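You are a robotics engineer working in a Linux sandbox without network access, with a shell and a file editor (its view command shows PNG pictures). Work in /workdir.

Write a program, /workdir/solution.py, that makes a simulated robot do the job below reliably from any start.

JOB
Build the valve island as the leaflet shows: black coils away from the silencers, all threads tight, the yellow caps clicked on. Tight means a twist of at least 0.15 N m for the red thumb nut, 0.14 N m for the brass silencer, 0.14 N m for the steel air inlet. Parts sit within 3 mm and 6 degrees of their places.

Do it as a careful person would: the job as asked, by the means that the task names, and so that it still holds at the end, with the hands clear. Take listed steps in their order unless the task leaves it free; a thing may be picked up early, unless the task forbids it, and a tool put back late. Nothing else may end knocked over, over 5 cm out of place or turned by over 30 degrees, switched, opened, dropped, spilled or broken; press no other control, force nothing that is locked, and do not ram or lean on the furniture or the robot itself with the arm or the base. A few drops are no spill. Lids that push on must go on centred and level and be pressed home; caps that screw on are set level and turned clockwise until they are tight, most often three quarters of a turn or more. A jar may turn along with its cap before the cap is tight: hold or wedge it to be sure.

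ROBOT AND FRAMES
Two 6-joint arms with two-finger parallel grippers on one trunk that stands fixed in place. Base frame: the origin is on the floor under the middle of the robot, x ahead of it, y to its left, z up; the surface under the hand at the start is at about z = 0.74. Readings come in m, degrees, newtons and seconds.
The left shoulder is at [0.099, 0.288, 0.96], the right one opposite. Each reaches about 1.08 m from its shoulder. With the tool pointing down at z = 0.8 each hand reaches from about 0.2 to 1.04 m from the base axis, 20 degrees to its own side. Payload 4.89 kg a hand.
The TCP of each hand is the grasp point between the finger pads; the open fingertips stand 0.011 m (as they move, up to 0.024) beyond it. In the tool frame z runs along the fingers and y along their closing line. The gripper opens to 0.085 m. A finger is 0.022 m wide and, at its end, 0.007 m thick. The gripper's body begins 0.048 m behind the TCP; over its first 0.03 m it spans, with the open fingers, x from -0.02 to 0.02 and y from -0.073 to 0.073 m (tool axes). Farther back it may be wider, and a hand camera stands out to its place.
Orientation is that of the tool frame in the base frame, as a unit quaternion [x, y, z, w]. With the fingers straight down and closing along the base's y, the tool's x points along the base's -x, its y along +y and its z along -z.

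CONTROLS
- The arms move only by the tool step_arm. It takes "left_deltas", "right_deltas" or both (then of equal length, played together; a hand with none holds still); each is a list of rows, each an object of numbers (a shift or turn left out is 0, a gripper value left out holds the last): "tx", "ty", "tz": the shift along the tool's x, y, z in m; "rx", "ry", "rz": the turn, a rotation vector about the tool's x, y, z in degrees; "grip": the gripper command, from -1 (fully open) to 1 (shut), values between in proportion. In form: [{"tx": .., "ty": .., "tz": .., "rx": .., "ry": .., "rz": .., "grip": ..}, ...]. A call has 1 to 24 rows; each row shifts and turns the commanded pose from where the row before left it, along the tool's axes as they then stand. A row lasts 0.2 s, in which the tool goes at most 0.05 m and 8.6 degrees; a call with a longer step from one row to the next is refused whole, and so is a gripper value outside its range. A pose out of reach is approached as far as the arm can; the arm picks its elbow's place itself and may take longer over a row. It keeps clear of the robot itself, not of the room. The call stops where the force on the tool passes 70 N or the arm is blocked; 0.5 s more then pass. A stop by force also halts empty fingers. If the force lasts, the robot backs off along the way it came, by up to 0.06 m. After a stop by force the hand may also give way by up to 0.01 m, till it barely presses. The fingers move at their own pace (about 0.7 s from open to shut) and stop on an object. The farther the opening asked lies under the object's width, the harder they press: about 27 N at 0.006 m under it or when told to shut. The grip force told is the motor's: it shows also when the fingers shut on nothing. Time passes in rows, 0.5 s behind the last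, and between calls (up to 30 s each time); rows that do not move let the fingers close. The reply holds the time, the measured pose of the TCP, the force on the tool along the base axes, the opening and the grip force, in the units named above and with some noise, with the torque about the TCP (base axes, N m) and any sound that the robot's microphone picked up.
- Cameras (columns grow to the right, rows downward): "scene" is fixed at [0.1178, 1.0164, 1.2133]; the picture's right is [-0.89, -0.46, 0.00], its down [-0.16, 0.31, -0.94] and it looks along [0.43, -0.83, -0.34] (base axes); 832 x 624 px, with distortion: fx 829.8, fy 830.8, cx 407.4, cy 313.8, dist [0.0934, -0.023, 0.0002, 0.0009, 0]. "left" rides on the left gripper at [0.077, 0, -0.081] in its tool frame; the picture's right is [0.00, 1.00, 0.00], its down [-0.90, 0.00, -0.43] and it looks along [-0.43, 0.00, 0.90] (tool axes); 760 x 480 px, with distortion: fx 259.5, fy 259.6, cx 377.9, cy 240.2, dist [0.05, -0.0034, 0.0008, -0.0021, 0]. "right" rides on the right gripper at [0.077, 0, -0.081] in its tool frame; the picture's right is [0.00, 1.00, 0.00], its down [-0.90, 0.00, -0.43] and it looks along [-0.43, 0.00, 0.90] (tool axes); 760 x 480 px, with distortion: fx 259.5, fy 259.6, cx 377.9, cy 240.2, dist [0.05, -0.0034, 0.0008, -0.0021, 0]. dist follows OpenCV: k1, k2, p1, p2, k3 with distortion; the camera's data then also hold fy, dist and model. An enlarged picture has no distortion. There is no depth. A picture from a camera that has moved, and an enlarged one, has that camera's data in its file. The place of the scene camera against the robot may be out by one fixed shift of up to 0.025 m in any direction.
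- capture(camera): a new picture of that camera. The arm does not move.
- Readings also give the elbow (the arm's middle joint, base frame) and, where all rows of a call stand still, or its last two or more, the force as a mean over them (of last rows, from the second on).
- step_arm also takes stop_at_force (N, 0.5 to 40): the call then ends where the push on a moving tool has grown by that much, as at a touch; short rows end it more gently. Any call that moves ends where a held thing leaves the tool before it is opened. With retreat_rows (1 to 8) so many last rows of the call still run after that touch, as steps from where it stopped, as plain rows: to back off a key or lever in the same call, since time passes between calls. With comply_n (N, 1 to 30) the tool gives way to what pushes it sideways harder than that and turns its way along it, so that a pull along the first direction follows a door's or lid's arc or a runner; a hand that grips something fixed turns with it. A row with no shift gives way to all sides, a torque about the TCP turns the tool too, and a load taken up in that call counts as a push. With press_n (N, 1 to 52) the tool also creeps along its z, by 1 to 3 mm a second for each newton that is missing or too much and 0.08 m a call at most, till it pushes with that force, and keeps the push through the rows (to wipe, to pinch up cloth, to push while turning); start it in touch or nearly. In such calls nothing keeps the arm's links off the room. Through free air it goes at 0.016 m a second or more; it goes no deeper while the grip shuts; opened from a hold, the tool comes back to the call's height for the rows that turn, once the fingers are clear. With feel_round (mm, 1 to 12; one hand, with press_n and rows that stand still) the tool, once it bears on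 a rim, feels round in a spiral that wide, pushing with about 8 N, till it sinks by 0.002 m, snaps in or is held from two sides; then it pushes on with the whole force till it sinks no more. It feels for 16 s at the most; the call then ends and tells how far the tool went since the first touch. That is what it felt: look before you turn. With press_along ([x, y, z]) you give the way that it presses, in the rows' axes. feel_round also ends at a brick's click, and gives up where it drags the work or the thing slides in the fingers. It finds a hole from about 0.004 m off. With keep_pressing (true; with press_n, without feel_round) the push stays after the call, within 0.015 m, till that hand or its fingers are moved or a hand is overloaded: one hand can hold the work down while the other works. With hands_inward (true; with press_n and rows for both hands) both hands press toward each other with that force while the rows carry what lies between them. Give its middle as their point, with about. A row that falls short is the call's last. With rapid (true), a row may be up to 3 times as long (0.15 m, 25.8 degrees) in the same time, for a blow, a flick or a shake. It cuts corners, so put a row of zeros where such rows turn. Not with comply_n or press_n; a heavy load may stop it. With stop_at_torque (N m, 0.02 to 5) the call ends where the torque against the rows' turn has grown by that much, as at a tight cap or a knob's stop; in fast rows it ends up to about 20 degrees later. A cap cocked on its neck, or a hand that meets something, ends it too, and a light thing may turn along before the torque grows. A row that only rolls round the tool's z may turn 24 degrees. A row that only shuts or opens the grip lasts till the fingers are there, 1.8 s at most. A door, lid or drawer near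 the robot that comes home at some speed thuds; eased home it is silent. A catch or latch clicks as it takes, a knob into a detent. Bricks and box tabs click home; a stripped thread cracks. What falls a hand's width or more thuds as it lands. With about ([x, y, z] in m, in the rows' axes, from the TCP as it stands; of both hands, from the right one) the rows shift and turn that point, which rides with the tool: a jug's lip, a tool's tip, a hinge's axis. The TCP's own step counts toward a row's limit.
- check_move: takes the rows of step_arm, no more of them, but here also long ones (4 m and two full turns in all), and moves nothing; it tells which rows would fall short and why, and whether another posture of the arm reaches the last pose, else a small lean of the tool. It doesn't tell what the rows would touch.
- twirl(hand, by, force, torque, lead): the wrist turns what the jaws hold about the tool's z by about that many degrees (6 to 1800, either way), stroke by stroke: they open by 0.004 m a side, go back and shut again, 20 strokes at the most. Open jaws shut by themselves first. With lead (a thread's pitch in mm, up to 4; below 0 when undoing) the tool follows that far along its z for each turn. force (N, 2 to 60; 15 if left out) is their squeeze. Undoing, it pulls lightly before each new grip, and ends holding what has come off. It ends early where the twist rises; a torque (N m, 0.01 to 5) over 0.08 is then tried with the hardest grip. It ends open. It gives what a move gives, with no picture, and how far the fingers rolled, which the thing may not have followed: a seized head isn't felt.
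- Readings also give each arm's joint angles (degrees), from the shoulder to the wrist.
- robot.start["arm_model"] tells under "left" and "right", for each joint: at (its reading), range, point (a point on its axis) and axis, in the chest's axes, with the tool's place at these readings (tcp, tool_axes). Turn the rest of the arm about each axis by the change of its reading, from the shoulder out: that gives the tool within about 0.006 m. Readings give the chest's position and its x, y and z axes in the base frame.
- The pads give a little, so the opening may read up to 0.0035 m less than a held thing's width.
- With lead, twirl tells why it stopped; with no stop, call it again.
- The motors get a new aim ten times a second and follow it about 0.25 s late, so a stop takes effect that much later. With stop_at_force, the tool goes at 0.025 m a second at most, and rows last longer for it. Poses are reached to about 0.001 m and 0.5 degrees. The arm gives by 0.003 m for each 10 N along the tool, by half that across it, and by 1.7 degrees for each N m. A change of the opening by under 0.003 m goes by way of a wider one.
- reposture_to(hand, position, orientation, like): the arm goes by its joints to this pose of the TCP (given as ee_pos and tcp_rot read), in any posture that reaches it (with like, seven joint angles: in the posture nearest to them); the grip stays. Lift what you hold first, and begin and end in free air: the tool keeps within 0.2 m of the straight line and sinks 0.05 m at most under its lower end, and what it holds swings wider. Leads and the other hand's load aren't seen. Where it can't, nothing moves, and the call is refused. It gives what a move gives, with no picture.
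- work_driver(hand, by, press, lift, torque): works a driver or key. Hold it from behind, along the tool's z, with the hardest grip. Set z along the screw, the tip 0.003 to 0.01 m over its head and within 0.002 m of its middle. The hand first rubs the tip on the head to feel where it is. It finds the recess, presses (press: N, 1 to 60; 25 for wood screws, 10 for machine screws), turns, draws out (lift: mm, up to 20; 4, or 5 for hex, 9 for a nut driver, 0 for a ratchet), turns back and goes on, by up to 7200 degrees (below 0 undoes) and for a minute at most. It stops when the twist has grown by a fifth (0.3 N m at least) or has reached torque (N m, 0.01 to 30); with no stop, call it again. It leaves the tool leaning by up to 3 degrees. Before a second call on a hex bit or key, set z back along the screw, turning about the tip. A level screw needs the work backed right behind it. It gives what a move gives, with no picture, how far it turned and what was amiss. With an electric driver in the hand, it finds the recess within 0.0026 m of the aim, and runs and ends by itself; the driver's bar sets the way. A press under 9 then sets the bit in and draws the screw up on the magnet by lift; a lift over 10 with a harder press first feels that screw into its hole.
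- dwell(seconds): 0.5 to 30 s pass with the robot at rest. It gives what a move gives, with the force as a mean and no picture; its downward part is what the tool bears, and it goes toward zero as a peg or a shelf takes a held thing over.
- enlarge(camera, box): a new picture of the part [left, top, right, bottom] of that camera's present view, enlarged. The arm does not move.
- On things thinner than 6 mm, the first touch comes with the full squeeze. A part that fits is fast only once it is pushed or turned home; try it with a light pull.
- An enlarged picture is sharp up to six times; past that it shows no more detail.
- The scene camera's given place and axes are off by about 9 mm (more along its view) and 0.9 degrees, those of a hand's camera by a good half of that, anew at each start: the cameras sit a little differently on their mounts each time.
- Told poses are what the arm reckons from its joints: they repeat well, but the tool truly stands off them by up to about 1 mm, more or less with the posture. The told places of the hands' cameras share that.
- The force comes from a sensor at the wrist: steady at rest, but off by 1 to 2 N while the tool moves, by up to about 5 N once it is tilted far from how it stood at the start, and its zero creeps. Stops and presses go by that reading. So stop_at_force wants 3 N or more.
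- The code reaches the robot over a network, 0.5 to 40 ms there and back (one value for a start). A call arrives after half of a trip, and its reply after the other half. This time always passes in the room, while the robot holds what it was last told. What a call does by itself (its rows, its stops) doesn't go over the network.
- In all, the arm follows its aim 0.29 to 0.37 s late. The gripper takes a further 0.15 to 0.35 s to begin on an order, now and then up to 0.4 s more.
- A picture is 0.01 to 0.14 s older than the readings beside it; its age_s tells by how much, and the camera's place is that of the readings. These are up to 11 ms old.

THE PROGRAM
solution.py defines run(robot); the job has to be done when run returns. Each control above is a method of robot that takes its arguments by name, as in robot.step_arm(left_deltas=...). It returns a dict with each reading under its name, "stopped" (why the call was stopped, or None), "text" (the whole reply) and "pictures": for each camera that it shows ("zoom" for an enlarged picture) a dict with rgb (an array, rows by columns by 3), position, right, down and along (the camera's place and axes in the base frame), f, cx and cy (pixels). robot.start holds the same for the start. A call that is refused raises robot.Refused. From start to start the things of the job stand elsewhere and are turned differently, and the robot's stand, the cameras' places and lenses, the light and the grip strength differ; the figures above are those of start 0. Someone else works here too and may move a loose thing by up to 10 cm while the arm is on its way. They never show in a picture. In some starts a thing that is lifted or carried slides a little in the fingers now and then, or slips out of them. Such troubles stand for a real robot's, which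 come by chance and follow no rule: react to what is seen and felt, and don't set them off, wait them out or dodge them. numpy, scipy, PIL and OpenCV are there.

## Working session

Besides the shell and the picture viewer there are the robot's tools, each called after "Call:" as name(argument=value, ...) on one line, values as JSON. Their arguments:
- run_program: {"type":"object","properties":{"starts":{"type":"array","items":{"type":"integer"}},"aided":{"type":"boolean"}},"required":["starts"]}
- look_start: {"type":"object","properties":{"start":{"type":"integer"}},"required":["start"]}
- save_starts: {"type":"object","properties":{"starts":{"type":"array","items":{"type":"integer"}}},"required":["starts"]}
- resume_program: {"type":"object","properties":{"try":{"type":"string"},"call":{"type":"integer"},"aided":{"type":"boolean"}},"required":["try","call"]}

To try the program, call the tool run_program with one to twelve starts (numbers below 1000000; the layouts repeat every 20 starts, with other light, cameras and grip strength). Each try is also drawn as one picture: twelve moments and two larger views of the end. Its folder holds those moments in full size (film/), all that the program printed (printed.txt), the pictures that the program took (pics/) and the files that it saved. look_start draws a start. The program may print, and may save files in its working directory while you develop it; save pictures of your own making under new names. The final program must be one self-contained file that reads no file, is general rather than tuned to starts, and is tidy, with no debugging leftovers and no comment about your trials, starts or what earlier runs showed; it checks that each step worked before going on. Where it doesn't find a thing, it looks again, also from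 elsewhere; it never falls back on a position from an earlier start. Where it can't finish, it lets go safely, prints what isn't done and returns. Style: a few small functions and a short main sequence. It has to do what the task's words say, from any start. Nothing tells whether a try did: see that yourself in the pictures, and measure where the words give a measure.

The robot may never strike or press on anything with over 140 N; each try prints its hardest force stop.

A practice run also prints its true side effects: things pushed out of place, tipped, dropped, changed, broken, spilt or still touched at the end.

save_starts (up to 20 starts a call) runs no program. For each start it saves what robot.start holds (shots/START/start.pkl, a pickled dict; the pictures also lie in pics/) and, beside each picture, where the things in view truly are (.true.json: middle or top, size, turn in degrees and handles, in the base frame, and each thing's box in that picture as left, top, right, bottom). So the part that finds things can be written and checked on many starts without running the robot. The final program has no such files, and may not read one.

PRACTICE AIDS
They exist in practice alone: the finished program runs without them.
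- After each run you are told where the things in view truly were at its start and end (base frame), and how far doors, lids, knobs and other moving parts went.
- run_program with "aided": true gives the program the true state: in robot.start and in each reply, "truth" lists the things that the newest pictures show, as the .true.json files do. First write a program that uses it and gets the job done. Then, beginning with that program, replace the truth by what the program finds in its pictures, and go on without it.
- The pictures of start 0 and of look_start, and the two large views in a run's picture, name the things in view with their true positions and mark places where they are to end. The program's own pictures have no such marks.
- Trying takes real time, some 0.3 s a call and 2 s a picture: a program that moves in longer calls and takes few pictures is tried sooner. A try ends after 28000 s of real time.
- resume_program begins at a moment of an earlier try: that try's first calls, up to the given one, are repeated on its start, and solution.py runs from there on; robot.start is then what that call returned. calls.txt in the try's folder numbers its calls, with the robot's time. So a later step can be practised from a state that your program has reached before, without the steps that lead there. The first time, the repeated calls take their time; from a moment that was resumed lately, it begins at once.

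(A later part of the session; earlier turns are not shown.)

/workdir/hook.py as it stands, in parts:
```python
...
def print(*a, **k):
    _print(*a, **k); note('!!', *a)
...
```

```bash
cd /workdir && cat src/e_bench.py src/f_survey.py src/g_grips.py
```

```text
# ---------------------------------------------------------------- what is on the table

PLAIN = 0.35                    # the least score at which a thing counts as seen
PRESUMED = 1.0                  # the score of a thing that was let go somewhere and has not been seen since


class Bench:
    """What is known of the table: the fixtures, the island as far as it is built, and the loose parts."""

    def __init__(self):
        self.island, self.fixtures, self.sighted = None, [], []
        self.mounted = []           # with their poses on the island
        self.setbacks = 0           # counted, so that a new try differs from the last

    def lacking(self, kind):
        """How many parts of this kind are still to be mounted."""
        return sum(part.kind is kind for part in JOB[len(self.mounted):])

    @property
    def loose(self):
        """Of the things sighted, the likeliest, as many as there can be."""
        ranked = sorted(self.sighted, key=likelihood, reverse=True)
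        return [thing for number, thing in enumerate(ranked)
                if sum(other.kind is thing.kind for other in ranked[:number]) < self.lacking(thing.kind)]

    def floor(self):
        return Heights([*self.fixtures, self.island])

    def heights(self, without=None):
        return Heights([thing for thing in (*self.fixtures, self.island, *self.loose) if thing is not without])

    def find_fixtures(self, views):
        self.fixtures = []
        for kind, marks, spot in FIXTURES:
            found = search(Kind(kind.name, marks, kind.paint), np.array(spot), 0.2, nearest_first(views, spot), (-12, 13))
            self.fixtures.append(Thing(kind, found.pose, found.score))

    def unexplained(self, view, paint, known):
        """The pixels where a patch of this paint would be a part that is not known yet."""
        free, mats, leaflet = view.clear.copy(), self.fixtures[:2], self.fixtures[2]
        for thing in (*self.fixtures, self.island, *known):
            solids = thing.kind.solids[paint == "pale" and thing in mats:]
            if paint not in ("grey", "pale") and thing is not leaflet:
                solids = [solid for solid in solids if solid.paint in (paint, LOOKALIKES.get(paint), None)
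                          and thing not in mats]
            margin = (0.015 if thing is leaflet else 0.004) / max(view.pixel_size(thing.pose[:3, 3]), 0.2 * MM)
            view.cover(free, solids, thing.pose, 0, int(margin))
        return free

    def update(self, views):
        """Finds afresh the loose parts that the views show, and gives them."""
        shown = [thing for thing in self.sighted if max(view.share(thing) for view in views) > 0.8]
        unseen = self.sighted = [thing for thing in self.sighted if thing not in shown]
        floor, doubtful = self.floor(), set(unseen) - set(self.loose)
        table_middle = np.mean([mat.middle[1] for mat in self.fixtures[:2]])
        for (paint, kinds), view in product(TELLTALES.items(), views):
            kinds = [kind for kind in kinds if self.lacking(kind)]
            for pixel in blobs(view, paint, self.unexplained(view, paint, set(self.sighted) - doubtful)) if kinds else ():
                ray = view.cast(pixel, TABLE + np.arange(0.1, 0, -0.002)[:, None])
                spot = ray[np.argmax(ray[:, 2] < floor.under(ray) + 0.015)]
                if abs(spot[1] - table_middle) < 0.58 and 0.25 < spot[0] < 1.15:
                    self.admit(max((identify(kind, spot, views, floor) for kind in kinds), key=likelihood))
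        for thing in shown:
            self.admit(fitted(thing, nearest_first(views, thing.middle)[:3], RESTING))
            if self.lacking(thing.kind) and not any(other.contains(thing.middle) and other.score > 0.6 for other in self.sighted):
                self.admit(identify(thing.kind, thing.middle, views, floor))
        return [thing for thing in self.loose if thing not in unseen]

    def admit(self, new):
        """Of things that claim one spot, the likeliest is kept."""
        rivals = [thing for thing in self.sighted if thing.contains(new.middle, MM) or new.contains(thing.middle, MM)]
        mounted = any(part.contains(carry(inv(self.island.pose), new.middle), 0) for part in self.mounted)
        if new.score > PLAIN and not mounted and all(likelihood(new) > likelihood(thing) for thing in rivals):
            self.sighted = [thing for thing in self.sighted if thing not in rivals] + [new]

    def refit_island(self, view, screens):
        model = Model([solid for solid in self.island.kind.solids if solid not in screens], screens)
        pose = refine(model, self.island.pose, [view], FLAT, 0.003)
        self.island = Thing(self.island.kind, pose, score(model, pose, [view], 0.1))
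        if self.island.score < PLAIN:
            raise Setback("the island is not where it was")

    def refit_part(self, part, view, freedom, screens=(), lift=0.0):
        """A part on the island, or so far above its place, as the view shows it, with its pose on the island."""
        model = Model(part.solids, [*self.island.kind.solids, *screens])
        pose = refine(model, shift(z=lift) @ self.island.pose, [view], freedom, 0.002)
        return Thing(part.kind, inv(self.island.pose) @ pose @ part.pose, score(model, pose, [view], 0.3))

    def add(self, part):
        self.mounted.append(part)
        self.island = Thing(Kind("island", self.island.kind.solids + part.solids, "metal"), self.island.pose)


# ---------------------------------------------------------------- looking round

def facing(position, yaw=0.0, pitch=0.0):
    """A tool pose with the fingers down; at yaw 0 the camera is on the robot's side."""
    return frame(position) @ turn(z=yaw) @ DOWN @ turn(y=pitch)


def rise(hand):
    """Up to where nothing on the table is in the way."""
    if hand.pose[2, 3] < 1.0:
        hand.go(hand.drawn_in(shift(z=1.02 - hand.pose[2, 3]) @ hand.pose))


def park(hand):
    aside = facing((0.42, 0.6 * hand.outward, 1.06))
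    if apart(hand.pose, aside) > 0.02:
        rise(hand)
        hand.go(aside)


def overview(hand, offset=0.0):
    """Pictures of this hand's half of the table, from well above everything on it."""
    views = []
    for x, y in ((0.42, 0.5), (0.6, 0.5), (0.78, 0.5), (0.76, 0.17), (0.6, 0.17), (0.42, 0.17)):
        hand.move(hand.drawn_in(facing((x - offset, (y - offset) * hand.outward, 1.08))), settle=2)
        views.append(hand.look())
    park(hand)
    return views


def sight(view, island, reach):
    """The island as this view alone has it, however the camera may sit on its mount."""
    yaw, loosely = heading(island.pose[:, 0]), FREE * (1, 1, 2, 0.07, 0.07, 1)
    spread = 4 if reach < 0.05 else 40
    found = search(island.kind, np.r_[island.middle[:2], TABLE], reach, [view], (yaw - spread, yaw + spread + 1))
    poses = [frame(unit(view.eye - found.middle) * nearer) @ found.pose for nearer in (-0.012, 0, 0.012)]
    return best(fitted(Thing(island.kind, pose), [view], loosely, 0.006) for pose in poses)


def calibrate(hand, pose, wide_views):
    """Finds how the camera really sits on the hand, from views of the manifold's ports; gives the manifold's pose."""
    ports, sightings = np.array([port.middle for port in PORTS.solids]), []
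    above = carry(pose, (0, -0.015, 0.16))
    straight = heading(above - hand.base)
    for turned, pitch, aside in ((0, 0, 0), (-90, 0, 0), (-155, -20, 0), (0, 0, 0.08), (90, 0, 0), (0, 22, 0)):
        tool = facing(above, straight + turned, pitch) @ shift(np.sin(np.radians(pitch)) * 0.15, aside)
        hand.go(hand.drawn_in(tool), settle=2)
        view = hand.look(carry(pose, MANIFOLD.solids[0].points))
        seen = sight(view, Thing(MANIFOLD, pose), 0.03)
        if seen.score > 0.55:
            exact = refine(PORTS, seen.pose, [view], FREE * (1, 1, 1, 0.02, 0.02, 1), 0.001)
            sightings.append((view, carry(inv(view.pose) @ exact, ports)))
    if len(sightings) < 4:
        raise Setback("the manifold is not where it seemed to be")

    def unpack(x):
        return hand.told_mount @ frame(x[:3]) @ spin(x[3:6]), pose @ shift(*x[6:8]) @ spin((0, 0, x[8]))

    def misfit(x):
        mount, manifold = unpack(x)
        errors = [carry(inv(view.tool @ mount) @ manifold, ports) - seen for view, seen in sightings]
        return np.r_[np.ravel(errors) / 0.0002, x[3:6] / 0.01]

    hand.mount, pose = unpack(least_squares(misfit, np.zeros(9), loss="soft_l1", x_scale=0.01).x)
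    for view in wide_views:
        view.pose = view.tool @ hand.mount
    return pose


def find_island(hand, island):
    """The island near where it is thought to be, from a view that shows all of it."""
    above = np.r_[island.middle[:2], 1.06] - (0.03, 0, 0)
    rise(hand)
    hand.go(hand.drawn_in(facing(above, heading(above - hand.base))), settle=2)
    found = sight(hand.look(box=(140, 0, 620, 300)), island, 0.12)
    return Thing(island.kind, frame(np.r_[found.pose[:2, 3], TABLE]) @ turn(z=heading(found.pose[:, 0])), found.score)


def survey(hands, bench):
    """Looks the table over and calibrates the cameras on the manifold."""
    for hand in hands:
        park(hand)
    views = {hand: overview(hand) for hand in hands}
    spots = {hand: np.array([0.65, 0.1 * hand.outward, TABLE]) for hand in hands}
    bench.island = best(search(MANIFOLD, spot, 0.25, nearest_first(views[hand], spot)) for hand, spot in spots.items())
    for hand in hands:
        bench.island = Thing(MANIFOLD, calibrate(hand, find_island(hand, bench.island).pose, views[hand]))
        park(hand)
    views = sum(views.values(), [])
    bench.find_fixtures(views)
    bench.update(views)


# ---------------------------------------------------------------- choosing a grip

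GIVE = 0.0015                   # how much deeper a grip may be meant than the fingertips get before they touch down
DROP = 0.003                    # how far above the table a thing may be let go, if the fingers touch down first


@dataclass
class Plan:
    """How a hand takes a thing and where it brings it."""
    hand: Hand
    thing: Thing
    grip: np.ndarray            # the tool's pose in the thing's frame
    width: int                  # of the thing between the jaws, in mm
    opening: int                # of the jaws on their way down, in mm
    goal: np.ndarray = None     # the thing's pose at the end
    final: bool = True          # the goal is its place on the island, not a free spot on the way


def straight_grips(kind):
    """Grips along the thing's own z, or nearly so for the sake of reach, each with its width and its rank."""
    ranks = list(dict.fromkeys(hold[1:] for hold in kind.holds))
    for (yaw, width, aside, z), side, slant in product(kind.holds, (90, 270), (0, 4, -4)):
        tips = turn(z=yaw + side) @ shift(aside * MM, 0, (z + abs(slant) / 4) * MM) @ DOWN @ turn(y=slant)
        yield tips @ shift(z=-fingertip(width * MM)), width, ranks.index((width, aside, z)) + 3 * abs(slant)


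def slanting_grips(thing):
    """Grips that slant about the line between the jaws, each with its width; the firmest first."""
    kind, grips = thing.kind, []
    for (yaw, width), side in product(dict.fromkeys(hold[:2] for hold in kind.holds), (90, 270)):
        core = shift(z=kind.core * MM) @ turn(z=yaw + side) @ DOWN
        for slant, depth, aside in product(range(-145, 146, 10), (8, 5, 2, 0), (0, 1.5, -1.5, 3, -3, 6, -6)):
            grip = core @ turn(y=slant) @ shift(aside * MM, 0, depth * MM - fingertip(width * MM))
            tool = thing.pose @ grip
            if abs(tool[2, 1]) < 0.65 and tilt(tool) > 120:
                grips.append((-tilt(tool) / 15 - depth + abs(aside) / 4 + 20 * abs(tool[2, 1]), grip, width))
    return [entry[1:] for entry in sorted(grips, key=lambda entry: entry[0])]


def backed(tool, distance):
    """The tool pose raised without a shift along the line between the jaws."""
    return frame(unit(UP - tool[2, 1] * tool[:3, 1]) * distance) @ tool


def has_room(hand, tool, openings, heights, margin):
    return (hand.reaches(tool) and hand.reaches(backed(tool, 0.04))
            and all(heights.clear(carry(tool, hand_cloud(opening)), margin) for opening in openings))


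def way_in(hand, tool, width, heights):
    """The opening with which the jaws get round a thing there, and how tight that is; None if they do not."""
    if any(apart(tool, failed) < 0.004 and angle_between(tool, failed) < 12 for failed in hand.failed_grips):
        return None, None
    for tight, (spare, margin, give) in enumerate(((14, 8, 0), (12, 4, 0), (8, 2, 0), (5, 1, 0), (8, 2, GIVE))):
        opening = min(width + spare, WIDE_OPEN)
        if has_room(hand, shift(z=give) @ tool, (width, opening), heights, margin):
            return opening, tight
    return None, None


def goal_for(plan, place, step, heights):
    """The place, turned about its z by that multiple of step which suits the arm best; None if there is no room."""
    goals = sorted((place @ turn(z=yaw) for yaw in range(0, 360, step)),
                   key=lambda goal: abs(plan.hand.wrist(goal @ plan.grip)[1]))
    return next((goal for goal in goals
                 if has_room(plan.hand, goal @ plan.grip, (plan.width, plan.width + 6), heights, 2)), None)


def direct_plan(hands, things, place, bench):
    """The best way to take one of the things straight to the place."""
    plans, floor = [], bench.floor()
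    for thing in things:
        heights = bench.heights(without=thing)
        for hand, (grip, width, rank) in product(hands, straight_grips(thing.kind)):
            tool = thing.pose @ grip
            opening, tight = way_in(hand, tool, width, heights) if tilt(tool) > 150 else (None, None)
            if opening:
                cost = rank + 1.5 * tight + abs(hand.wrist(tool)[1]) / 120 + 2 * apart(tool, hand.pose) - tilt(tool) / 10
                plans.append((cost, Plan(hand, thing, grip, width, opening)))
    for _, plan in sorted(plans, key=lambda entry: entry[0]):
        plan.goal = goal_for(plan, place, plan.thing.kind.repeat or 15, floor)
        if plan.goal is not None:
            return plan


def leeway(tool):
    """By how many millimetres the jaws open to leave a thing on the table: less if one of them is under it."""
    return round(14 - 10 * abs(tool[2, 1]))


def free_spots(hand, kind, grip, width, rest, heights, near):
    """Poses on the bare table, within easy reach, where the hand can set the thing down lying that way."""
    spots = np.array(list(product(np.arange(0.42, 0.72, 0.02), np.arange(-0.4, 0.41, 0.02), [TABLE])))
    spots = spots[heights.under(spots, 55) < TABLE + MM]
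    for spot, yaw in product(spots[np.argsort(norm(spots - (0.55, near, TABLE), axis=1))][:100:10], range(0, 360, 30)):
        goal = frame(spot) @ turn(z=yaw) @ kind.resting(rest)
        tool = shift(z=DROP) @ goal @ grip
        if (has_room(hand, tool, (width, min(width + leeway(tool), WIDE_OPEN)), heights, 8)
                and heights.clear(carry(shift(z=MM) @ goal, kind.model.cloud), 15)):
            yield goal


def turnings(thing, tipped):
    """Ways to leave the thing tipped by that angle: the grip, its width, and the turn into how it then lies."""
    for grip, width in slanting_grips(thing):
        yield grip, width, spin(grip[:3, 1] * np.radians(tipped))
    if thing.kind is BAR and not tipped:        # off its side it falls by itself, from a lean past its balance
        for aside, side in product((0, 30, -30, 60, -60, 90, -90), (90, 270)):
            tips = shift(-2.5 * MM, aside * MM, 6 * MM) @ turn(y=-90) @ turn(z=side) @ DOWN
            yield tips @ shift(z=-fingertip(12 * MM)), 12, turn(y=40)


def detours(hands, things, place, bench, tippings):
    """Plans to set one of the things on a free spot, tipped by one of these angles."""
    for tipped, thing in product(tippings, things):
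        heights, kind = bench.heights(without=thing), thing.kind
        for (grip, width, rest), hand in product(turnings(thing, tipped), hands):
            lying = kind.resting(rest)
            if (tilt(rest @ grip) > 120 and carry(lying, kind.model.points)[:, 2].max() < 0.04
                    and carry(lying @ grip, hand_cloud(width))[:, 2].min() > -DROP):
                opening, _ = way_in(hand, thing.pose @ grip, width, heights)
                for goal in free_spots(hand, kind, grip, width, rest, heights, place[1, 3]) if opening else ():
                    yield Plan(hand, thing, grip, width, opening, goal, final=False)


def best_plan(hands, things, place, bench):
    """Straight to the place if that can be; else upright to a free spot; else so that it can be stood up next."""
    handier = (plan for plan in islice(detours(hands, things, place, bench, (90, -90)), 60)
               if any(detours(hands, [Thing(plan.thing.kind, plan.goal)], place, bench, (0,))))
    return (direct_plan(hands, things, place, bench)
            or next(chain(detours(hands, things, place, bench, (0, 12, -12)), handier), None))


def grip_on(hands, kind, place):
    """The hand and the grip for turning a part that stands on its thread, as upright as the reach allows."""
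    options = [(rank + abs(hand.wrist(place @ grip)[1]) / 120 + 2 * apart(place, hand.pose), hand, grip)
               for hand, (grip, _, rank) in product(hands, straight_grips(kind))
               if hand.reaches(place @ grip) and hand.reaches(backed(place @ grip, 0.04))]
    if not options:
        raise Setback(f"the {kind.name} is out of reach")
    return min(options, key=lambda option: option[0])[1:]
```

```bash
cd /workdir && cat src/h_steps.py; cat build.sh hook.py vv.py; python vv.py 23_39 133
```

```text
# ---------------------------------------------------------------- finding and taking a part

def around(point, half, below=0.02, above=0.02):
    return point + np.array(list(product((-half, half), (-half, half), (-below, above))))


def inspect(hand, bench, spot, half, yaw=0.0):
    """Finds afresh what lies round the spot, from two pictures a little apart, and gives it."""
    heights = bench.heights()
    hand.jaws(WIDE_OPEN)
    wishes = [facing(spot + UP * (height + half / 2), yaw + turned)
              for height, turned in product((0.07, 0.11, 0.15), (0, 45, -45, 90, -90, 180))]
    for stand in map(hand.drawn_in, sorted(wishes, key=lambda wish: apart(wish, hand.drawn_in(wish)) // 0.04)):
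        stands = [stand @ shift(y=np.copysign(0.07, (hand.base - stand[:3, 3]) @ stand[:3, 1])), stand]
        if all(hand.reaches(stand) and heights.clear(carry(stand, hand.cloud), 15, 0.02) for stand in stands):
            views = []
            for stand in stands:
                hand.travel(stand, heights)
                views.append(hand.look(around(spot, half)))
            return bench.update(views[::-1])
    raise Setback("no clear view")


def make_way(hands, hand):
    for other in hands:
        if other is not hand:
            park(other)


def candidates(hands, bench, kind):
    """The loose parts of this kind that are to be dealt with first. If one is missing, the table is searched anew."""
    if sum(thing.kind is kind for thing in bench.loose) < bench.lacking(kind):
        make_way(hands, None)
        bench.update([view for hand in hands for view in overview(hand, 0.04 * (-1) ** bench.setbacks)])
    things, island = [thing for thing in bench.loose if thing.kind is kind], Heights([bench.island])
    if not things:
        raise Setback(f"no {kind.name} is to be seen")
    return [thing for thing in things if thing.score == PRESUMED or island.under(thing.cloud).max() > TABLE] or things


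def choose(hands, bench, part):
    """A plan for a part of this kind that has just been seen from near."""
    kind, place = part.kind, bench.island.pose @ part.pose
    for _ in range(5):
        things = candidates(hands, bench, kind)
        plan = best_plan(hands, things, place, bench)
        sought = plan.thing if plan else things[bench.setbacks % len(things)]
        spot = sought.middle
        hand = plan.hand if plan else min(hands, key=lambda hand: norm(hand.base - spot))
        yaw = heading((plan.thing.pose @ plan.grip)[:, 1]) - 90 if plan else 90 * bench.setbacks
        make_way(hands, hand)
        things = [seen for seen in inspect(hand, bench, spot, kind.model.radius + 0.035, yaw) if seen.kind is kind]
        near = [thing for thing in things if norm((thing.middle - spot)[:2]) < 0.03]
        if near:
            plan = direct_plan([hand], near, place, bench) or best_plan(hands, near, place, bench)
            if not plan:
                hand.failed_grips.clear()
                raise Setback(f"no grip on the {kind.name} leaves room for the hand")
            make_way(hands, plan.hand)
            return plan
        bench.sighted = [thing for thing in bench.sighted if thing is not sought]
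        if not things:
            inspect(hand, bench, spot, kind.model.radius + 0.13, yaw)
    raise Setback(f"the {kind.name} is not where it seemed to be")


def take(plan, bench):
    hand, thing = plan.hand, plan.thing
    tool = thing.pose @ plan.grip
    hand.jaws(plan.opening)
    hand.failed_grips.append(tool)
    hand.travel(backed(tool, 0.04), bench.heights())
    if hand.move(tool, 0.003, settle=1, stop_at_force=6) and apart(hand.pose, tool) > GIVE + MM:
        raise Setback(f"the fingers met something at the {thing.kind.name}")
    hand.jaws(0)
    if not -4 < hand.opening - plan.width < 2.5:
        hand.jaws(plan.opening)
        raise Setback(f"the jaws missed the {thing.kind.name}")
    bench.sighted.remove(thing)
    hand.load = Thing(thing.kind, frame((inv(hand.pose) @ tool)[:3, 3] * (1, 0, 1)) @ inv(plan.grip))
    if hand.move(backed(tool, 0.04), 0.005, stop_at_force=20):
        hand.jaws(plan.opening)
        raise Setback(f"the {thing.kind.name} does not come free")
    hand.failed_grips.clear()


def let_go(hand, spare):
    """Opens the jaws by so many millimetres and draws them back."""
    hand.jaws(hand.opening + spare)
    hand.move(backed(hand.pose, 0.05), 0.015)


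def set_down(hand, bench, goal):
    kind, tool = hand.load.kind, goal @ inv(hand.load.pose)
    hand.travel(backed(tool, 0.03), bench.heights())
    hand.move(backed(tool, -0.003), 0.002, stop_at_force=4)
    bench.sighted.append(Thing(kind, goal, PRESUMED))
    let_go(hand, leeway(tool))


def back_off(hand, bench):
    """Gets the hand into free air, and notes where a lost load has gone."""
    if hand.load and not hand.holds():
        way = (hand.pose - hand.came_from)[:3, 3]       # a loss is felt only when the fingers have shut
        fallen = Thing(hand.load.kind, frame(-unit(way) * min(norm(way), 0.16)) @ hand.pose @ hand.load.pose)
        bench.sighted.append(Thing(fallen.kind, bench.floor().settled(fallen.kind.model, fallen.pose), PRESUMED))
        hand.load = None
    if hand.pose[2, 3] < 0.9:
        hand.move(hand.drawn_in(backed(hand.pose, 0.05)), 0.015)


def put_away(hand, bench):
    """Sets down what the hand still holds."""
    if hand.load:
        kind, grip, rest = hand.load.kind, inv(hand.load.pose), frame(axes=(hand.pose @ hand.load.pose)[:3, :3])
        for goal in free_spots(hand, kind, grip, hand.opening, rest, bench.heights(), hand.pose[1, 3]):
            return set_down(hand, bench, goal)


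def recover(hands, bench):
    """After a setback: frees and empties the hands, and makes sure of where the island stands."""
    for hand in hands:
        back_off(hand, bench)
    if bench.fixtures:
        hand = min(hands, key=lambda hand: (not hand.load, apart(hand.pose, bench.island.pose)))
        make_way(hands, hand)
        found = find_island(hand, bench.island)
        note('refind', round(found.score, 2), (found.middle - bench.island.middle) * 1e3, heading(found.pose[:, 0]) - heading(bench.island.pose[:, 0]))
        if found.score > 0.45:
            bench.island = found
        put_away(hand, bench)


# ---------------------------------------------------------------- mounting a part

def refit_load(hand, view):
    """Finds how the load sits in the jaws. Of the poses that fit, one that has not slid or tipped is likelier."""
    kind, axes, fits = hand.load.kind, view.tool[:3, :3], []
    pads = shift(z=fingertip(hand.told("opening")) - 0.005)
    for down, tipped in product(np.arange(0, 0.011, 0.002), range(-15, 16, 3 if kind is BAR else 15)):
        pose = view.tool @ shift(z=down) @ pads @ turn(y=tipped) @ inv(pads) @ hand.load.pose
        fit = fitted(Thing(kind, pose), [view], IN_HAND, 0.004, axes, 0.35)
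        aside = (fit.middle - carry(view.tool, hand.load.middle)) @ axes[:, 0] / MM
        fits.append((fit.score - 0.02 * min(aside ** 2, 9) - 0.05 * bool(down or tipped) - down - abs(tipped) / 1000, fit))
    load = max(fits, key=lambda entry: entry[0])[1]
    if load.score < 0.25:
        raise Setback(f"the {kind.name} sits badly in the jaws")
    hand.load = Thing(kind, inv(view.tool) @ load.pose, load.score)
    return load


def aim(hand, bench, place):
    """Sees the load and the island in one picture; gives the tool pose that brings the load to its place."""
    kind, goal = hand.load.kind, bench.island.pose @ place
    view = hand.look(np.vstack([carry(hand.pose, hand.load.cloud), carry(goal, kind.model.points),
                                around(goal[:3, 3], 0.05, 0.01, 0)]))
    load = refit_load(hand, view)
    screens = Thing(kind, inv(bench.island.pose) @ load.pose).solids
    bench.refit_island(view, screens)
    if kind is CAP:
        valve = next(part for part in bench.mounted if part.contains(place[:3, 3] - 0.01 * UP))
        place = bench.refit_part(valve, view, FLAT, screens).pose @ shift(0, COIL_PIN * MM, 0.03)
    goal = bench.island.pose @ place
    if not kind.repeat:
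        goal[:3, :3] = (swing(load.pose[:3, 2], UP) @ load.pose)[:3, :3]
    tool = goal @ inv(hand.load.pose)
    if tilt(tool) < 165 or not bench.floor().clear(carry(tool, hand_cloud(hand.opening)), 0, -0.002):
        raise Setback(f"the {kind.name} has slid too far in the jaws")
    return tool


def lower(hand, tool):
    """Feels the load down its pins; tells whether it got home, or to the start of its thread."""
    kind = hand.load.kind
    hand.home_in(shift(z=kind.entry * MM + 0.002) @ tool)
    hand.move(shift(z=-0.004) @ tool, 0.0015, stop_at_force=8)
    if kind is CAP and not hand.heard("snap") and (hand.pose - tool)[2, 3] < 0.005:
        hand.move(shift(z=-0.008) @ tool, 0.001, stop_at_force=25)
    note('left', (hand.pose - tool)[:3, 3] * 1e3, hand.heard('snap'))
    return hand.heard("snap") or -3 < (hand.pose - tool)[2, 3] / MM - kind.thread < min(3.5, (kind.entry - kind.thread) / 2)


def insert(hand, bench, place):
    kind = hand.load.kind
    tool = bench.island.pose @ place @ inv(hand.load.pose)
    for aside in (0, 0, 0.001, -0.001):
        hand.travel(hand.drawn_in(backed(tool, kind.entry * MM + 0.02)), bench.heights())
        tool = aim(hand, bench, place) @ shift(aside)
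        if lower(hand, tool):
            return let_go(hand, 6)
        hand.go(shift(z=kind.entry * MM + 0.01) @ tool)
    raise Setback(f"the {kind.name} does not go on")


def examine(hand, bench, part, freedom, lifts):
    """The part as a new picture shows it, at one of these heights above its place."""
    place = bench.island.pose @ part.pose
    view = hand.look(np.vstack([carry(place, part.kind.model.points), around(place[:3, 3], 0.06, 0.01, 0)]))
    bench.refit_island(view, part.solids)
    return best(bench.refit_part(part, view, freedom, lift=lift) for lift in lifts)


def confirm(hand, bench, part):
    """Adds the part to the island if it is seen on its pins, from here or from a little higher up and aside."""
    for _ in range(2):
        seen = examine(hand, bench, part, FLAT, [part.kind.thread * MM])
        note('confirm', round(bench.island.score, 2), round(seen.score, 2), (seen.middle - part.middle) * 1e3)
        if seen.score > PLAIN and norm((seen.middle - part.middle)[:2]) < 0.002:
            return bench.add(part if part.kind.thread else seen)
        hand.go(hand.drawn_in(shift(z=0.03) @ hand.pose @ turn(z=-np.copysign(45, hand.wrist(hand.pose)[1]))), settle=2)
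    bench.sighted.append(Thing(part.kind, bench.island.pose @ part.pose, PRESUMED))
    raise Setback(f"the {part.kind.name} does not sit in its place")


def mount(hands, bench, part):
    """Brings a part to its pins, by way of a free spot if it needs a new grip."""
    for _ in range(4):
        plan = choose(hands, bench, part)
        take(plan, bench)
        if plan.final:
            insert(plan.hand, bench, inv(bench.island.pose) @ plan.goal)
            return confirm(plan.hand, bench, part)
        set_down(plan.hand, bench, plan.goal)
    raise Setback(f"the {part.kind.name} does not stand up")


def height_of(hand, bench, part):
    """How far a part on its thread stands above its place."""
    seen = examine(hand, bench, part, ON_A_PIN, np.arange(-2, part.kind.thread + 2, 1.5) * MM)
    note('height', round(bench.island.score, 2), round(seen.score, 2), (seen.middle - part.middle) * 1e3)
    if seen.score < PLAIN:
        raise Setback(f"the {part.kind.name} is not to be seen on its thread")
    return (seen.pose - part.pose)[2, 3]


def screw(hands, bench, part, gap=-np.inf):
    """Turns a part down its thread till it is tight, or till only the gap is left under it."""
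    kind, tight = part.kind, False
    hand, grip = grip_on(hands, kind, bench.island.pose @ part.pose)
    make_way(hands, hand)
    hand.jaws(36)
    hand.travel(backed(bench.island.pose @ part.pose @ grip, 0.04), bench.heights())
    for _ in range(8):
        height = height_of(hand, bench, part)
        if tight and height < 0.002 or height < gap + 0.0003:
            return let_go(hand, 0)
        if hand.move(shift(z=height) @ bench.island.pose @ part.pose @ grip, 0.003, stop_at_force=6):
            raise Setback(f"the fingers met something at the {kind.name}")
        tight = hand.twirl(min((height - gap) / MM / kind.pitch * 360, 720), kind.pitch)
    raise Setback(f"the {kind.name} does not come tight")


def clamp(hands, bench, nuts):
    """Tightens the nuts by turns, so that the bar stays level."""
    for nut in nuts[::-1] * 2:
        screw(hands, bench, nut)


# ---------------------------------------------------------------- the job

def steps():
    """What there is to do, in order: the words for it, the function and its details."""
    yield "look the table over", survey
    nuts = [part for part in JOB if part.kind is NUT]
    for part in JOB:
        yield f"put on a {part.kind.name}", mount, part
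        if part.kind is NUT:
            yield "run a thumb nut down", screw, part, 0.4 * MM
        elif part.kind.thread:
            yield f"tighten a {part.kind.name}", screw, part
        if part is nuts[-1]:
            yield "tighten the thumb nuts", clamp, nuts


def persist(hands, bench, step, *details):
    """Does the step, and does it anew after a setback; tells whether it got done."""
    for attempt in range(10):
        try:
            if attempt:
                recover(hands, bench)
            step(hands, bench, *details)
            return True
        except Setback as setback:
            print(f"Setback: {setback}.")
            bench.setbacks += 1
    return False


def withdraw(hands, bench):
    for hand in hands:
        back_off(hand, bench)
        put_away(hand, bench)
        park(hand)


def run(robot):
    hands, bench, pending = [Hand(robot, "left"), Hand(robot, "right")], Bench(), list(steps())
    while pending and persist(hands, bench, *pending[0][1:]):
        pending.pop(0)
    persist(hands, bench, withdraw)
    for words, *_ in pending:
        print(f"Not done: {words}.")
#!/bin/bash
# ./build.sh [dev files...]: core.py = src; solution.py = src + dev files
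cd /workdir; cat src/[a-y]_*.py > core.py; cat core.py "$@" > solution.py


import pickle as _pk, time as _time
np.set_printoptions(precision=2, suppress=True, linewidth=170)
_print = print
_log = [None]
def note(*a):
    if not _log[0]: _log[0] = open('notes.txt', 'w')
    _print(*a, file=_log[0], flush=True)
def print(*a, **k):
    _print(*a, **k); note('!!', *a)
_look, _n = Hand.look, [0]
def _saving(self, *a, **k):
    v = _look(self, *a, **k); v.n = _n[0]; _n[0] += 1
    _pk.dump(dict(jpg=cv2.imencode('.jpg', v.rgb.clip(0,255).round().astype(np.uint8), [1, 98, cv2.IMWRITE_JPEG_SAMPLING_FACTOR, cv2.IMWRITE_JPEG_SAMPLING_FACTOR_444])[1], clear=cv2.imencode('.png', v.clear)[1], pose=v.pose, focal=v.focal, centre=v.centre, tool=v.tool, side=self.side, mount=self.mount, opening=self.told('opening'), clock=self.reading['clock'],
        load=self.load and (self.load.kind.name, self.load.pose), bench=_B and _B[0].island and _dump_bench(_B[0])), open(f'v{v.n:03d}.pkl', 'wb'))
    return v
Hand.look = _saving
_B = []
_binit = Bench.__init__
def _bi(self): _binit(self); _B[:] = [self]
Bench.__init__ = _bi
def _dump_bench(b):
    d = lambda ts: [(t.kind.name, t.pose, t.score) for t in ts if t]
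    return dict(fixtures=d(b.fixtures), island=b.island.pose, sighted=d(b.sighted), mounted=d(b.mounted))
class Counting:
    def __init__(s, robot, n=0): s._r, s.n, s.start, s.Refused, s.clock = robot, n, robot.start, robot.Refused, 0; s.log = open('log.txt', 'w')
    def __getattr__(s, name):
        def call(**k):
            s.n += 1; r = getattr(s._r, name)(**k)
            side = k.get('hand') or ('left' if 'left_deltas' in k else 'right')
            if name != 'enlarge':
                rows = k.get(side + '_deltas', []); s.clock = r['clock']
                o = {a: b for a, b in k.items() if 'deltas' not in a and a != 'hand'}
                rest = ' '.join(l for l in r['text'].splitlines() if not l.startswith(('left', 'right', 'clock', 'chest', 'stops so far')))[:330]
                s.log.write(f"{s.n} {r['clock']:.1f} {side[0]} {name} n={len(rows)} {o or ''} pos {np.array(r[side + '_ee_pos']) * 1e3} F {r[side + '_ft_force']} M {r[side + '_moment']} open {r[side + '_opening'] * 1e3:.1f} | {rest}\n")
                if name == 'twirl' or 'heard' in rest and 'snap' not in rest: note('   ', s.n, name, round(k.get('by', 0)), r[side + '_ee_pos'][2], rest.replace('fingers rolled', '').replace('the twist at the wrist rose to the torque asked for', 'TIGHT')[:110])
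            else: s.log.write(f'{s.n} picture v{_n[0]:03d}\n')
            s.log.flush()
            return r
        return call
def checkpoint(hands, bench, text=''):
    n = hands[0].robot.n
    _pk.dump(dict(n=n, bench=_dump_bench(bench), hands=[{k: (v and (v.kind.name, v.pose) if k == 'load' else {a: b for a, b in v.items() if a != 'pictures'} if k == 'reading' else {a: b for a, b in v.items() if a != 'rgb'} if k == 'lens' else v) for k, v in vars(h).items() if k != 'robot'} for h in hands]), open(f'cp{n}.pkl', 'wb'))
    note(f'== cp{n} t={hands[0].robot.clock:.0f} cpu={_time.process_time():.0f} v{_n[0]} {text}')
def _wrap(name):
    def deco(g):
        f = globals()[name]; globals()[name] = lambda *a, **k: g(f, *a, **k)
    return deco
@_wrap('run')
def _(f, robot):
    f(Counting(robot)); note('END')
@_wrap('mount')
def _(f, hands, bench, part):
    checkpoint(hands, bench, f'step {len(bench.mounted)} {part.kind.name}'); return f(hands, bench, part)
@_wrap('screw')
def _(f, hands, bench, part, *a):
    checkpoint(hands, bench, f'screw {part.kind.name} {part.pose[0, 3]}'); return f(hands, bench, part, *a)
@_wrap('take')
def _(f, plan, bench):
    t = plan.thing
    note(f'take {plan.hand.side} v{_n[0] - 1} {t.middle * 1e3} t{tilt(t.pose):.0f} s{t.score:.2f} w{plan.width}/{plan.opening} slant {180 - tilt(plan.grip):.0f} {"" if plan.final else "STAGE"}')
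    return f(plan, bench)
@_wrap('aim')
def _(f, hand, bench, place):
    l0, i0 = hand.load, bench.island; r = f(hand, bench, place); l1, i1 = hand.load, bench.island
    note(f'aim v{_n[0] - 1} load {l1.score:.2f} {(l1.middle - l0.middle) * 1e3} pitch {np.degrees(l1.pose[0, 2] - l0.pose[0, 2]):.1f} island {i1.score:.2f} {(carry(i1.pose, place[:3, 3]) - carry(i0.pose, place[:3, 3]))[:2] * 1e3} {heading(i1.pose[:, 0]) - heading(i0.pose[:, 0]):.2f}')
    return r
from dev import *
from core import *
import sys
K = {k.name: k for k in [MANIFOLD, *(f[0] for f in FIXTURES), *(p.kind for p in JOB)]}
def things(d): return [Thing(K[n],p,s) for n,p,s in d]
def bench_of(d):
    b=Bench(); b.island=Thing(MANIFOLD,d['island']); b.fixtures,b.sighted=things(d['fixtures']),things(d['sighted'])
    for t in things(d['mounted']): b.add(t)
    return b
def RUN(a): return tuple(map(int,a.split('_'))) if '_' in a else int(a)
if __name__=='__main__':
    ims=[]; plain='-p' in sys.argv; A=[a for a in sys.argv[1:] if a!='-p']
    for n in A[1:]:
        v=lv(RUN(A[0]),int(n)); d=v.d; items=[]
        if d['bench'] and not plain:
            b=bench_of(d['bench']); items=[(t.kind.model,t.pose) for t in [b.island]+b.loose if v.share(t)>0.05]
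        if d['load'] and not plain: items.append((K[d['load'][0]].model,v.tool@d['load'][1]))
        im=overlay(v,items,size=200); cv2.putText(im,n,(2,14),0,0.5,(255,255,255)); ims.append(im)
    show(ims,2 if len(ims)<=4 else 3)
```

```bash
cd /workdir && ls runs/023_start39/v1[23]*.pkl | tail -4; tail -12 runs/023_start39/notes.txt | cut -c1-160; python vv.py 23_39 136 -p
```

```text
runs/023_start39/v133.pkl
runs/023_start39/v134.pkl
runs/023_start39/v135.pkl
runs/023_start39/v136.pkl
refind 0.67 [-0.51 -0.25  0.  ] 0.007198679308949352
== cp608 t=1608 cpu=173 v129 step 18 signal cap
take right v130 [664.76 -25.06 753.06] t1 s0.73 w18/32 slant 0 
aim v131 load 0.66 [-0.08  0.03  0.41] pitch -0.2 island 0.79 [0.83 0.53] 0.00
left [ 0.13 -0.    0.18] True
confirm 0.71 0.66 [ 0.35 -0.35 -0.  ]
== cp629 t=1639 cpu=174 v133 step 19 signal cap
take left v134 [768.93 209.57 752.02] t0 s0.70 w18/32 slant 0 
aim v135 load 0.52 [-0.21  0.06 -0.02] pitch 0.2 island 0.85 [ 1.93 -0.29] 0.08
left [ 0.15 -0.48 -0.54] True
confirm 0.81 0.56 [-0.28  0.38 -0.  ]
END
```

View /workdir/view/t.png

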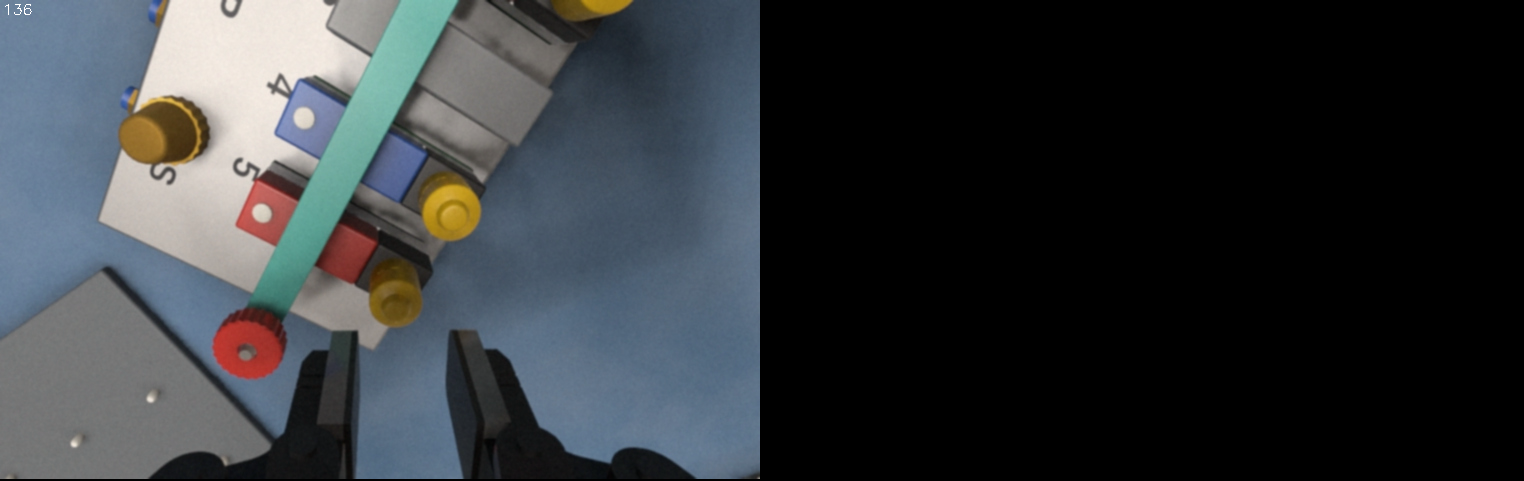

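```bash
cd /workdir; grep -n -A12 'screw thumb' runs/022_start32/notes.txt | cut -c1-150 | tail -50
```

```text
99:== cp504 t=1117 cpu=140 v102 screw thumb nut -0.11
100-height 0.74 0.66 [0.05 0.03 4.59]
101-    509 twirl 720 0.8455 : 720.0 strokes: 6
102-height 0.67 0.62 [0.03 0.02 2.53]
103-    512 twirl 720 0.8438 : 720.0 strokes: 6
104-height 0.7 0.61 [0.03 0.02 0.3 ]
105-== cp515 t=1233 cpu=140 v105 step 15 thumb nut
106-take right v106 [ 686.67 -383.36  745.25] t1 s0.95 w24/38 slant 0 
107-aim v107 load 0.92 [-0.2   0.1  -0.02] pitch 0.5 island 0.64 [ 0.89 -1.22] 0.17
108-left [-0.63  0.07  4.22] False
109-confirm 0.76 0.9 [ 0.01 -0.38  5.7 ]
110:== cp540 t=1269 cpu=142 v109 screw thumb nut 0.11
111-height 0.74 0.93 [-0.07 -0.    4.92]
112-    545 twirl 720 0.8444 : 720.0 strokes: 6
113-height 0.57 0.91 [-0.04 -0.01  2.44]
114-    548 twirl 720 0.8423 : 720.0 strokes: 6
115-height 0.65 0.89 [-0.02  0.01  0.38]
116:== cp551 t=1386 cpu=143 v112 screw thumb nut 0.11
117-height 0.74 0.93 [-0.05 -0.01  0.89]
118-    556 twirl 720 0.8416 : 720.0 strokes: 6
119-height 0.61 0.88 [-0.04 -0.01 -1.51]
120-    559 twirl 720 0.841 : 42.0 strokes: 2 stopped: TIGHT
121-height 0.57 0.89 [-0.05 -0.   -1.74]
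122:== cp562 t=1465 cpu=143 v115 screw thumb nut -0.11
123-height 0.71 0.78 [ 0.07  0.06 -0.62]
124-    568 twirl 720 0.8401 : 569.0 strokes: 8
125-height 0.62 0.74 [ 0.09  0.01 -0.13]
126-    571 twirl 720 0.842 : 0.0 strokes: 2 stopped: TIGHT
127-height 0.6 0.79 [ 0.08  0.05 -2.46]
128:== cp574 t=1565 cpu=144 v118 screw thumb nut 0.11
129-height 0.66 0.92 [-0.06  0.01 -1.43]
130-    580 twirl 720 0.8401 : 0.0 strokes: 2 stopped: TIGHT
131-height 0.68 0.9 [-0.06  0.   -1.4 ]
132:== cp583 t=1588 cpu=145 v120 screw thumb nut -0.11
133-height 0.51 0.79 [ 0.07  0.04 -2.59]
134-    589 twirl 720 0.8393 : 0.0 strokes: 2 stopped: TIGHT
135-height 0.65 0.77 [ 0.04  0.03 -2.49]
136-== cp592 t=1614 cpu=145 v122 step 16 signal cap
137-take right v123 [795.42  -9.98 751.32] t0 s0.75 w18/32 slant 0 
138-aim v124 load 0.68 [0.02 0.06 0.2 ] pitch -0.3 island 0.61 [ 0.22 -0.11] 0.74
139-left [ 0.61  0.33 -1.45] True
140-confirm 0.58 0.66 [ 1.63  0.06 -0.  ]
141-== cp616 t=1647 cpu=147 v126 step 17 signal cap
142-take right v127 [ 719.51 -157.61  760.23] t0 s0.76 w18/32 slant 0 
143-aim v128 load 0.67 [0.2  0.05 0.35] pitch 0.1 island 0.68 [ 0.49 -0.81] -0.37
144-left [ 0.51  0.11 -1.09] True
```

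```bash
cd /workdir && cp -r src src_023 && python - <<'E'
import ast,re
src=open('core.py').read()
t=ast.parse(src)
names={}
for n in ast.walk(t):
    if isinstance(n,(ast.FunctionDef,ast.ClassDef)): names[n.name]=n.lineno
    if isinstance(n,ast.Assign):
        for x in n.targets:
            for y in ast.walk(x):
                if isinstance(y,ast.Name) and y.id.isupper(): names[y.id]=n.lineno
                if isinstance(y,ast.Attribute): names[y.attr]=n.lineno
    if isinstance(n,ast.AnnAssign): names[n.target.id]=n.lineno
for k,l in names.items():
    c=len(re.findall(r'\b'+k+r'\b',src))
    if c<2: print('unused',k,l)
for i,l in enumerate(src.splitlines(),1):
    if len(l)>120: print(i,len(l),l.strip()[:90])
nod=[n.name for n in ast.walk(t) if isinstance(n,ast.FunctionDef) and not ast.get_docstring(n)]
print(nod)
print(sorted(((n.end_lineno-n.lineno+1,n.name) for n in ast.walk(t) if isinstance(n,ast.FunctionDef)),reverse=True)[:15])
E
python -m pyflakes core.py 2>&1 | head
```

```text
unused flips 248
unused __post_init__ 255
unused MORPH_GRADIENT 564
346 134 disc(5, 0, 0, 0)], "brass", ROLLED, 0, core=8, entry=9, thread=4.5, pitch=1.5, holds=all_r
352 125 "red", (turn(x=25), turn(x=50), *ROLLED), 0, core=9, entry=14.5, thread=5.7, pitch=1, hold
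824 122 if apart(stop, self.pose) > 0.004 and apart(stop, goal) > 0.004 or angle_between(stop, sel
888 122 found = search(Kind(kind.name, marks, kind.paint), np.array(spot), 0.2, nearest_first(view
911 122 for pixel in blobs(view, paint, self.unexplained(view, paint, set(self.sighted) - doubtful
918 130 if self.lacking(thing.kind) and not any(other.contains(thing.middle) and other.score > 0.6
1117 121 cost = rank + 1.5 * tight + abs(hand.wrist(tool)[1]) / 120 + 2 * apart(tool, hand.pose) - 
1310 151 note('refind', round(found.score, 2), (found.middle - bench.island.middle) * 1e3, heading(
1326 123 fits.append((fit.score - 0.02 * min(aside ** 2, 9) - 0.05 * bool(down or tipped) - down - 
1362 124 return hand.heard("snap") or -3 < (hand.pose - tool)[2, 3] / MM - kind.thread < min(3.5, (
['frame', 'shift', 'carry', 'unit', 'heading', 'angle_between', 'tilt', 'apart', 'box', 'block', 'body', 'valve', 'all_round', 'hand_cloud', 'ramp', 'best', 'fitted', 'camera_pose', 'row', 'park', 'has_room', 'around', 'make_way', 'take', 'set_down', 'insert', 'withdraw', 'run', '__init__', 'hides', '__init__', 'edges', 'skin', 'paints', 'cloud', 'distance', 'seen', '__init__', 'draw', 'cells', 'clear', '__post_init__', 'middle', 'cloud', 'solids', 'contains', '__init__', 'eye', 'project', 'pixel_size', 'sample', 'shows', 'colours', '__init__', '__init__', 'pose', 'told', 'heard', 'call', 'holds', 'reaches', 'move', 'jaws', '__init__', 'floor', 'heights', 'find_fixtures', 'refit_island', 'add', 'unpack', 'misfit']
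[(28, 'calibrate'), (24, 'choose'), (19, 'paint_match'), (18, 'update'), (18, 'take'), (18, 'refine'), (18, 'aim'), (15, 'screw'), (15, 'inspect'), (15, 'direct_plan'), (14, 'travel'), (14, 'refit_load'), (14, 'look'), (14, 'identify'), (14, 'agreement')]
python3.13: No module named pyflakes
```

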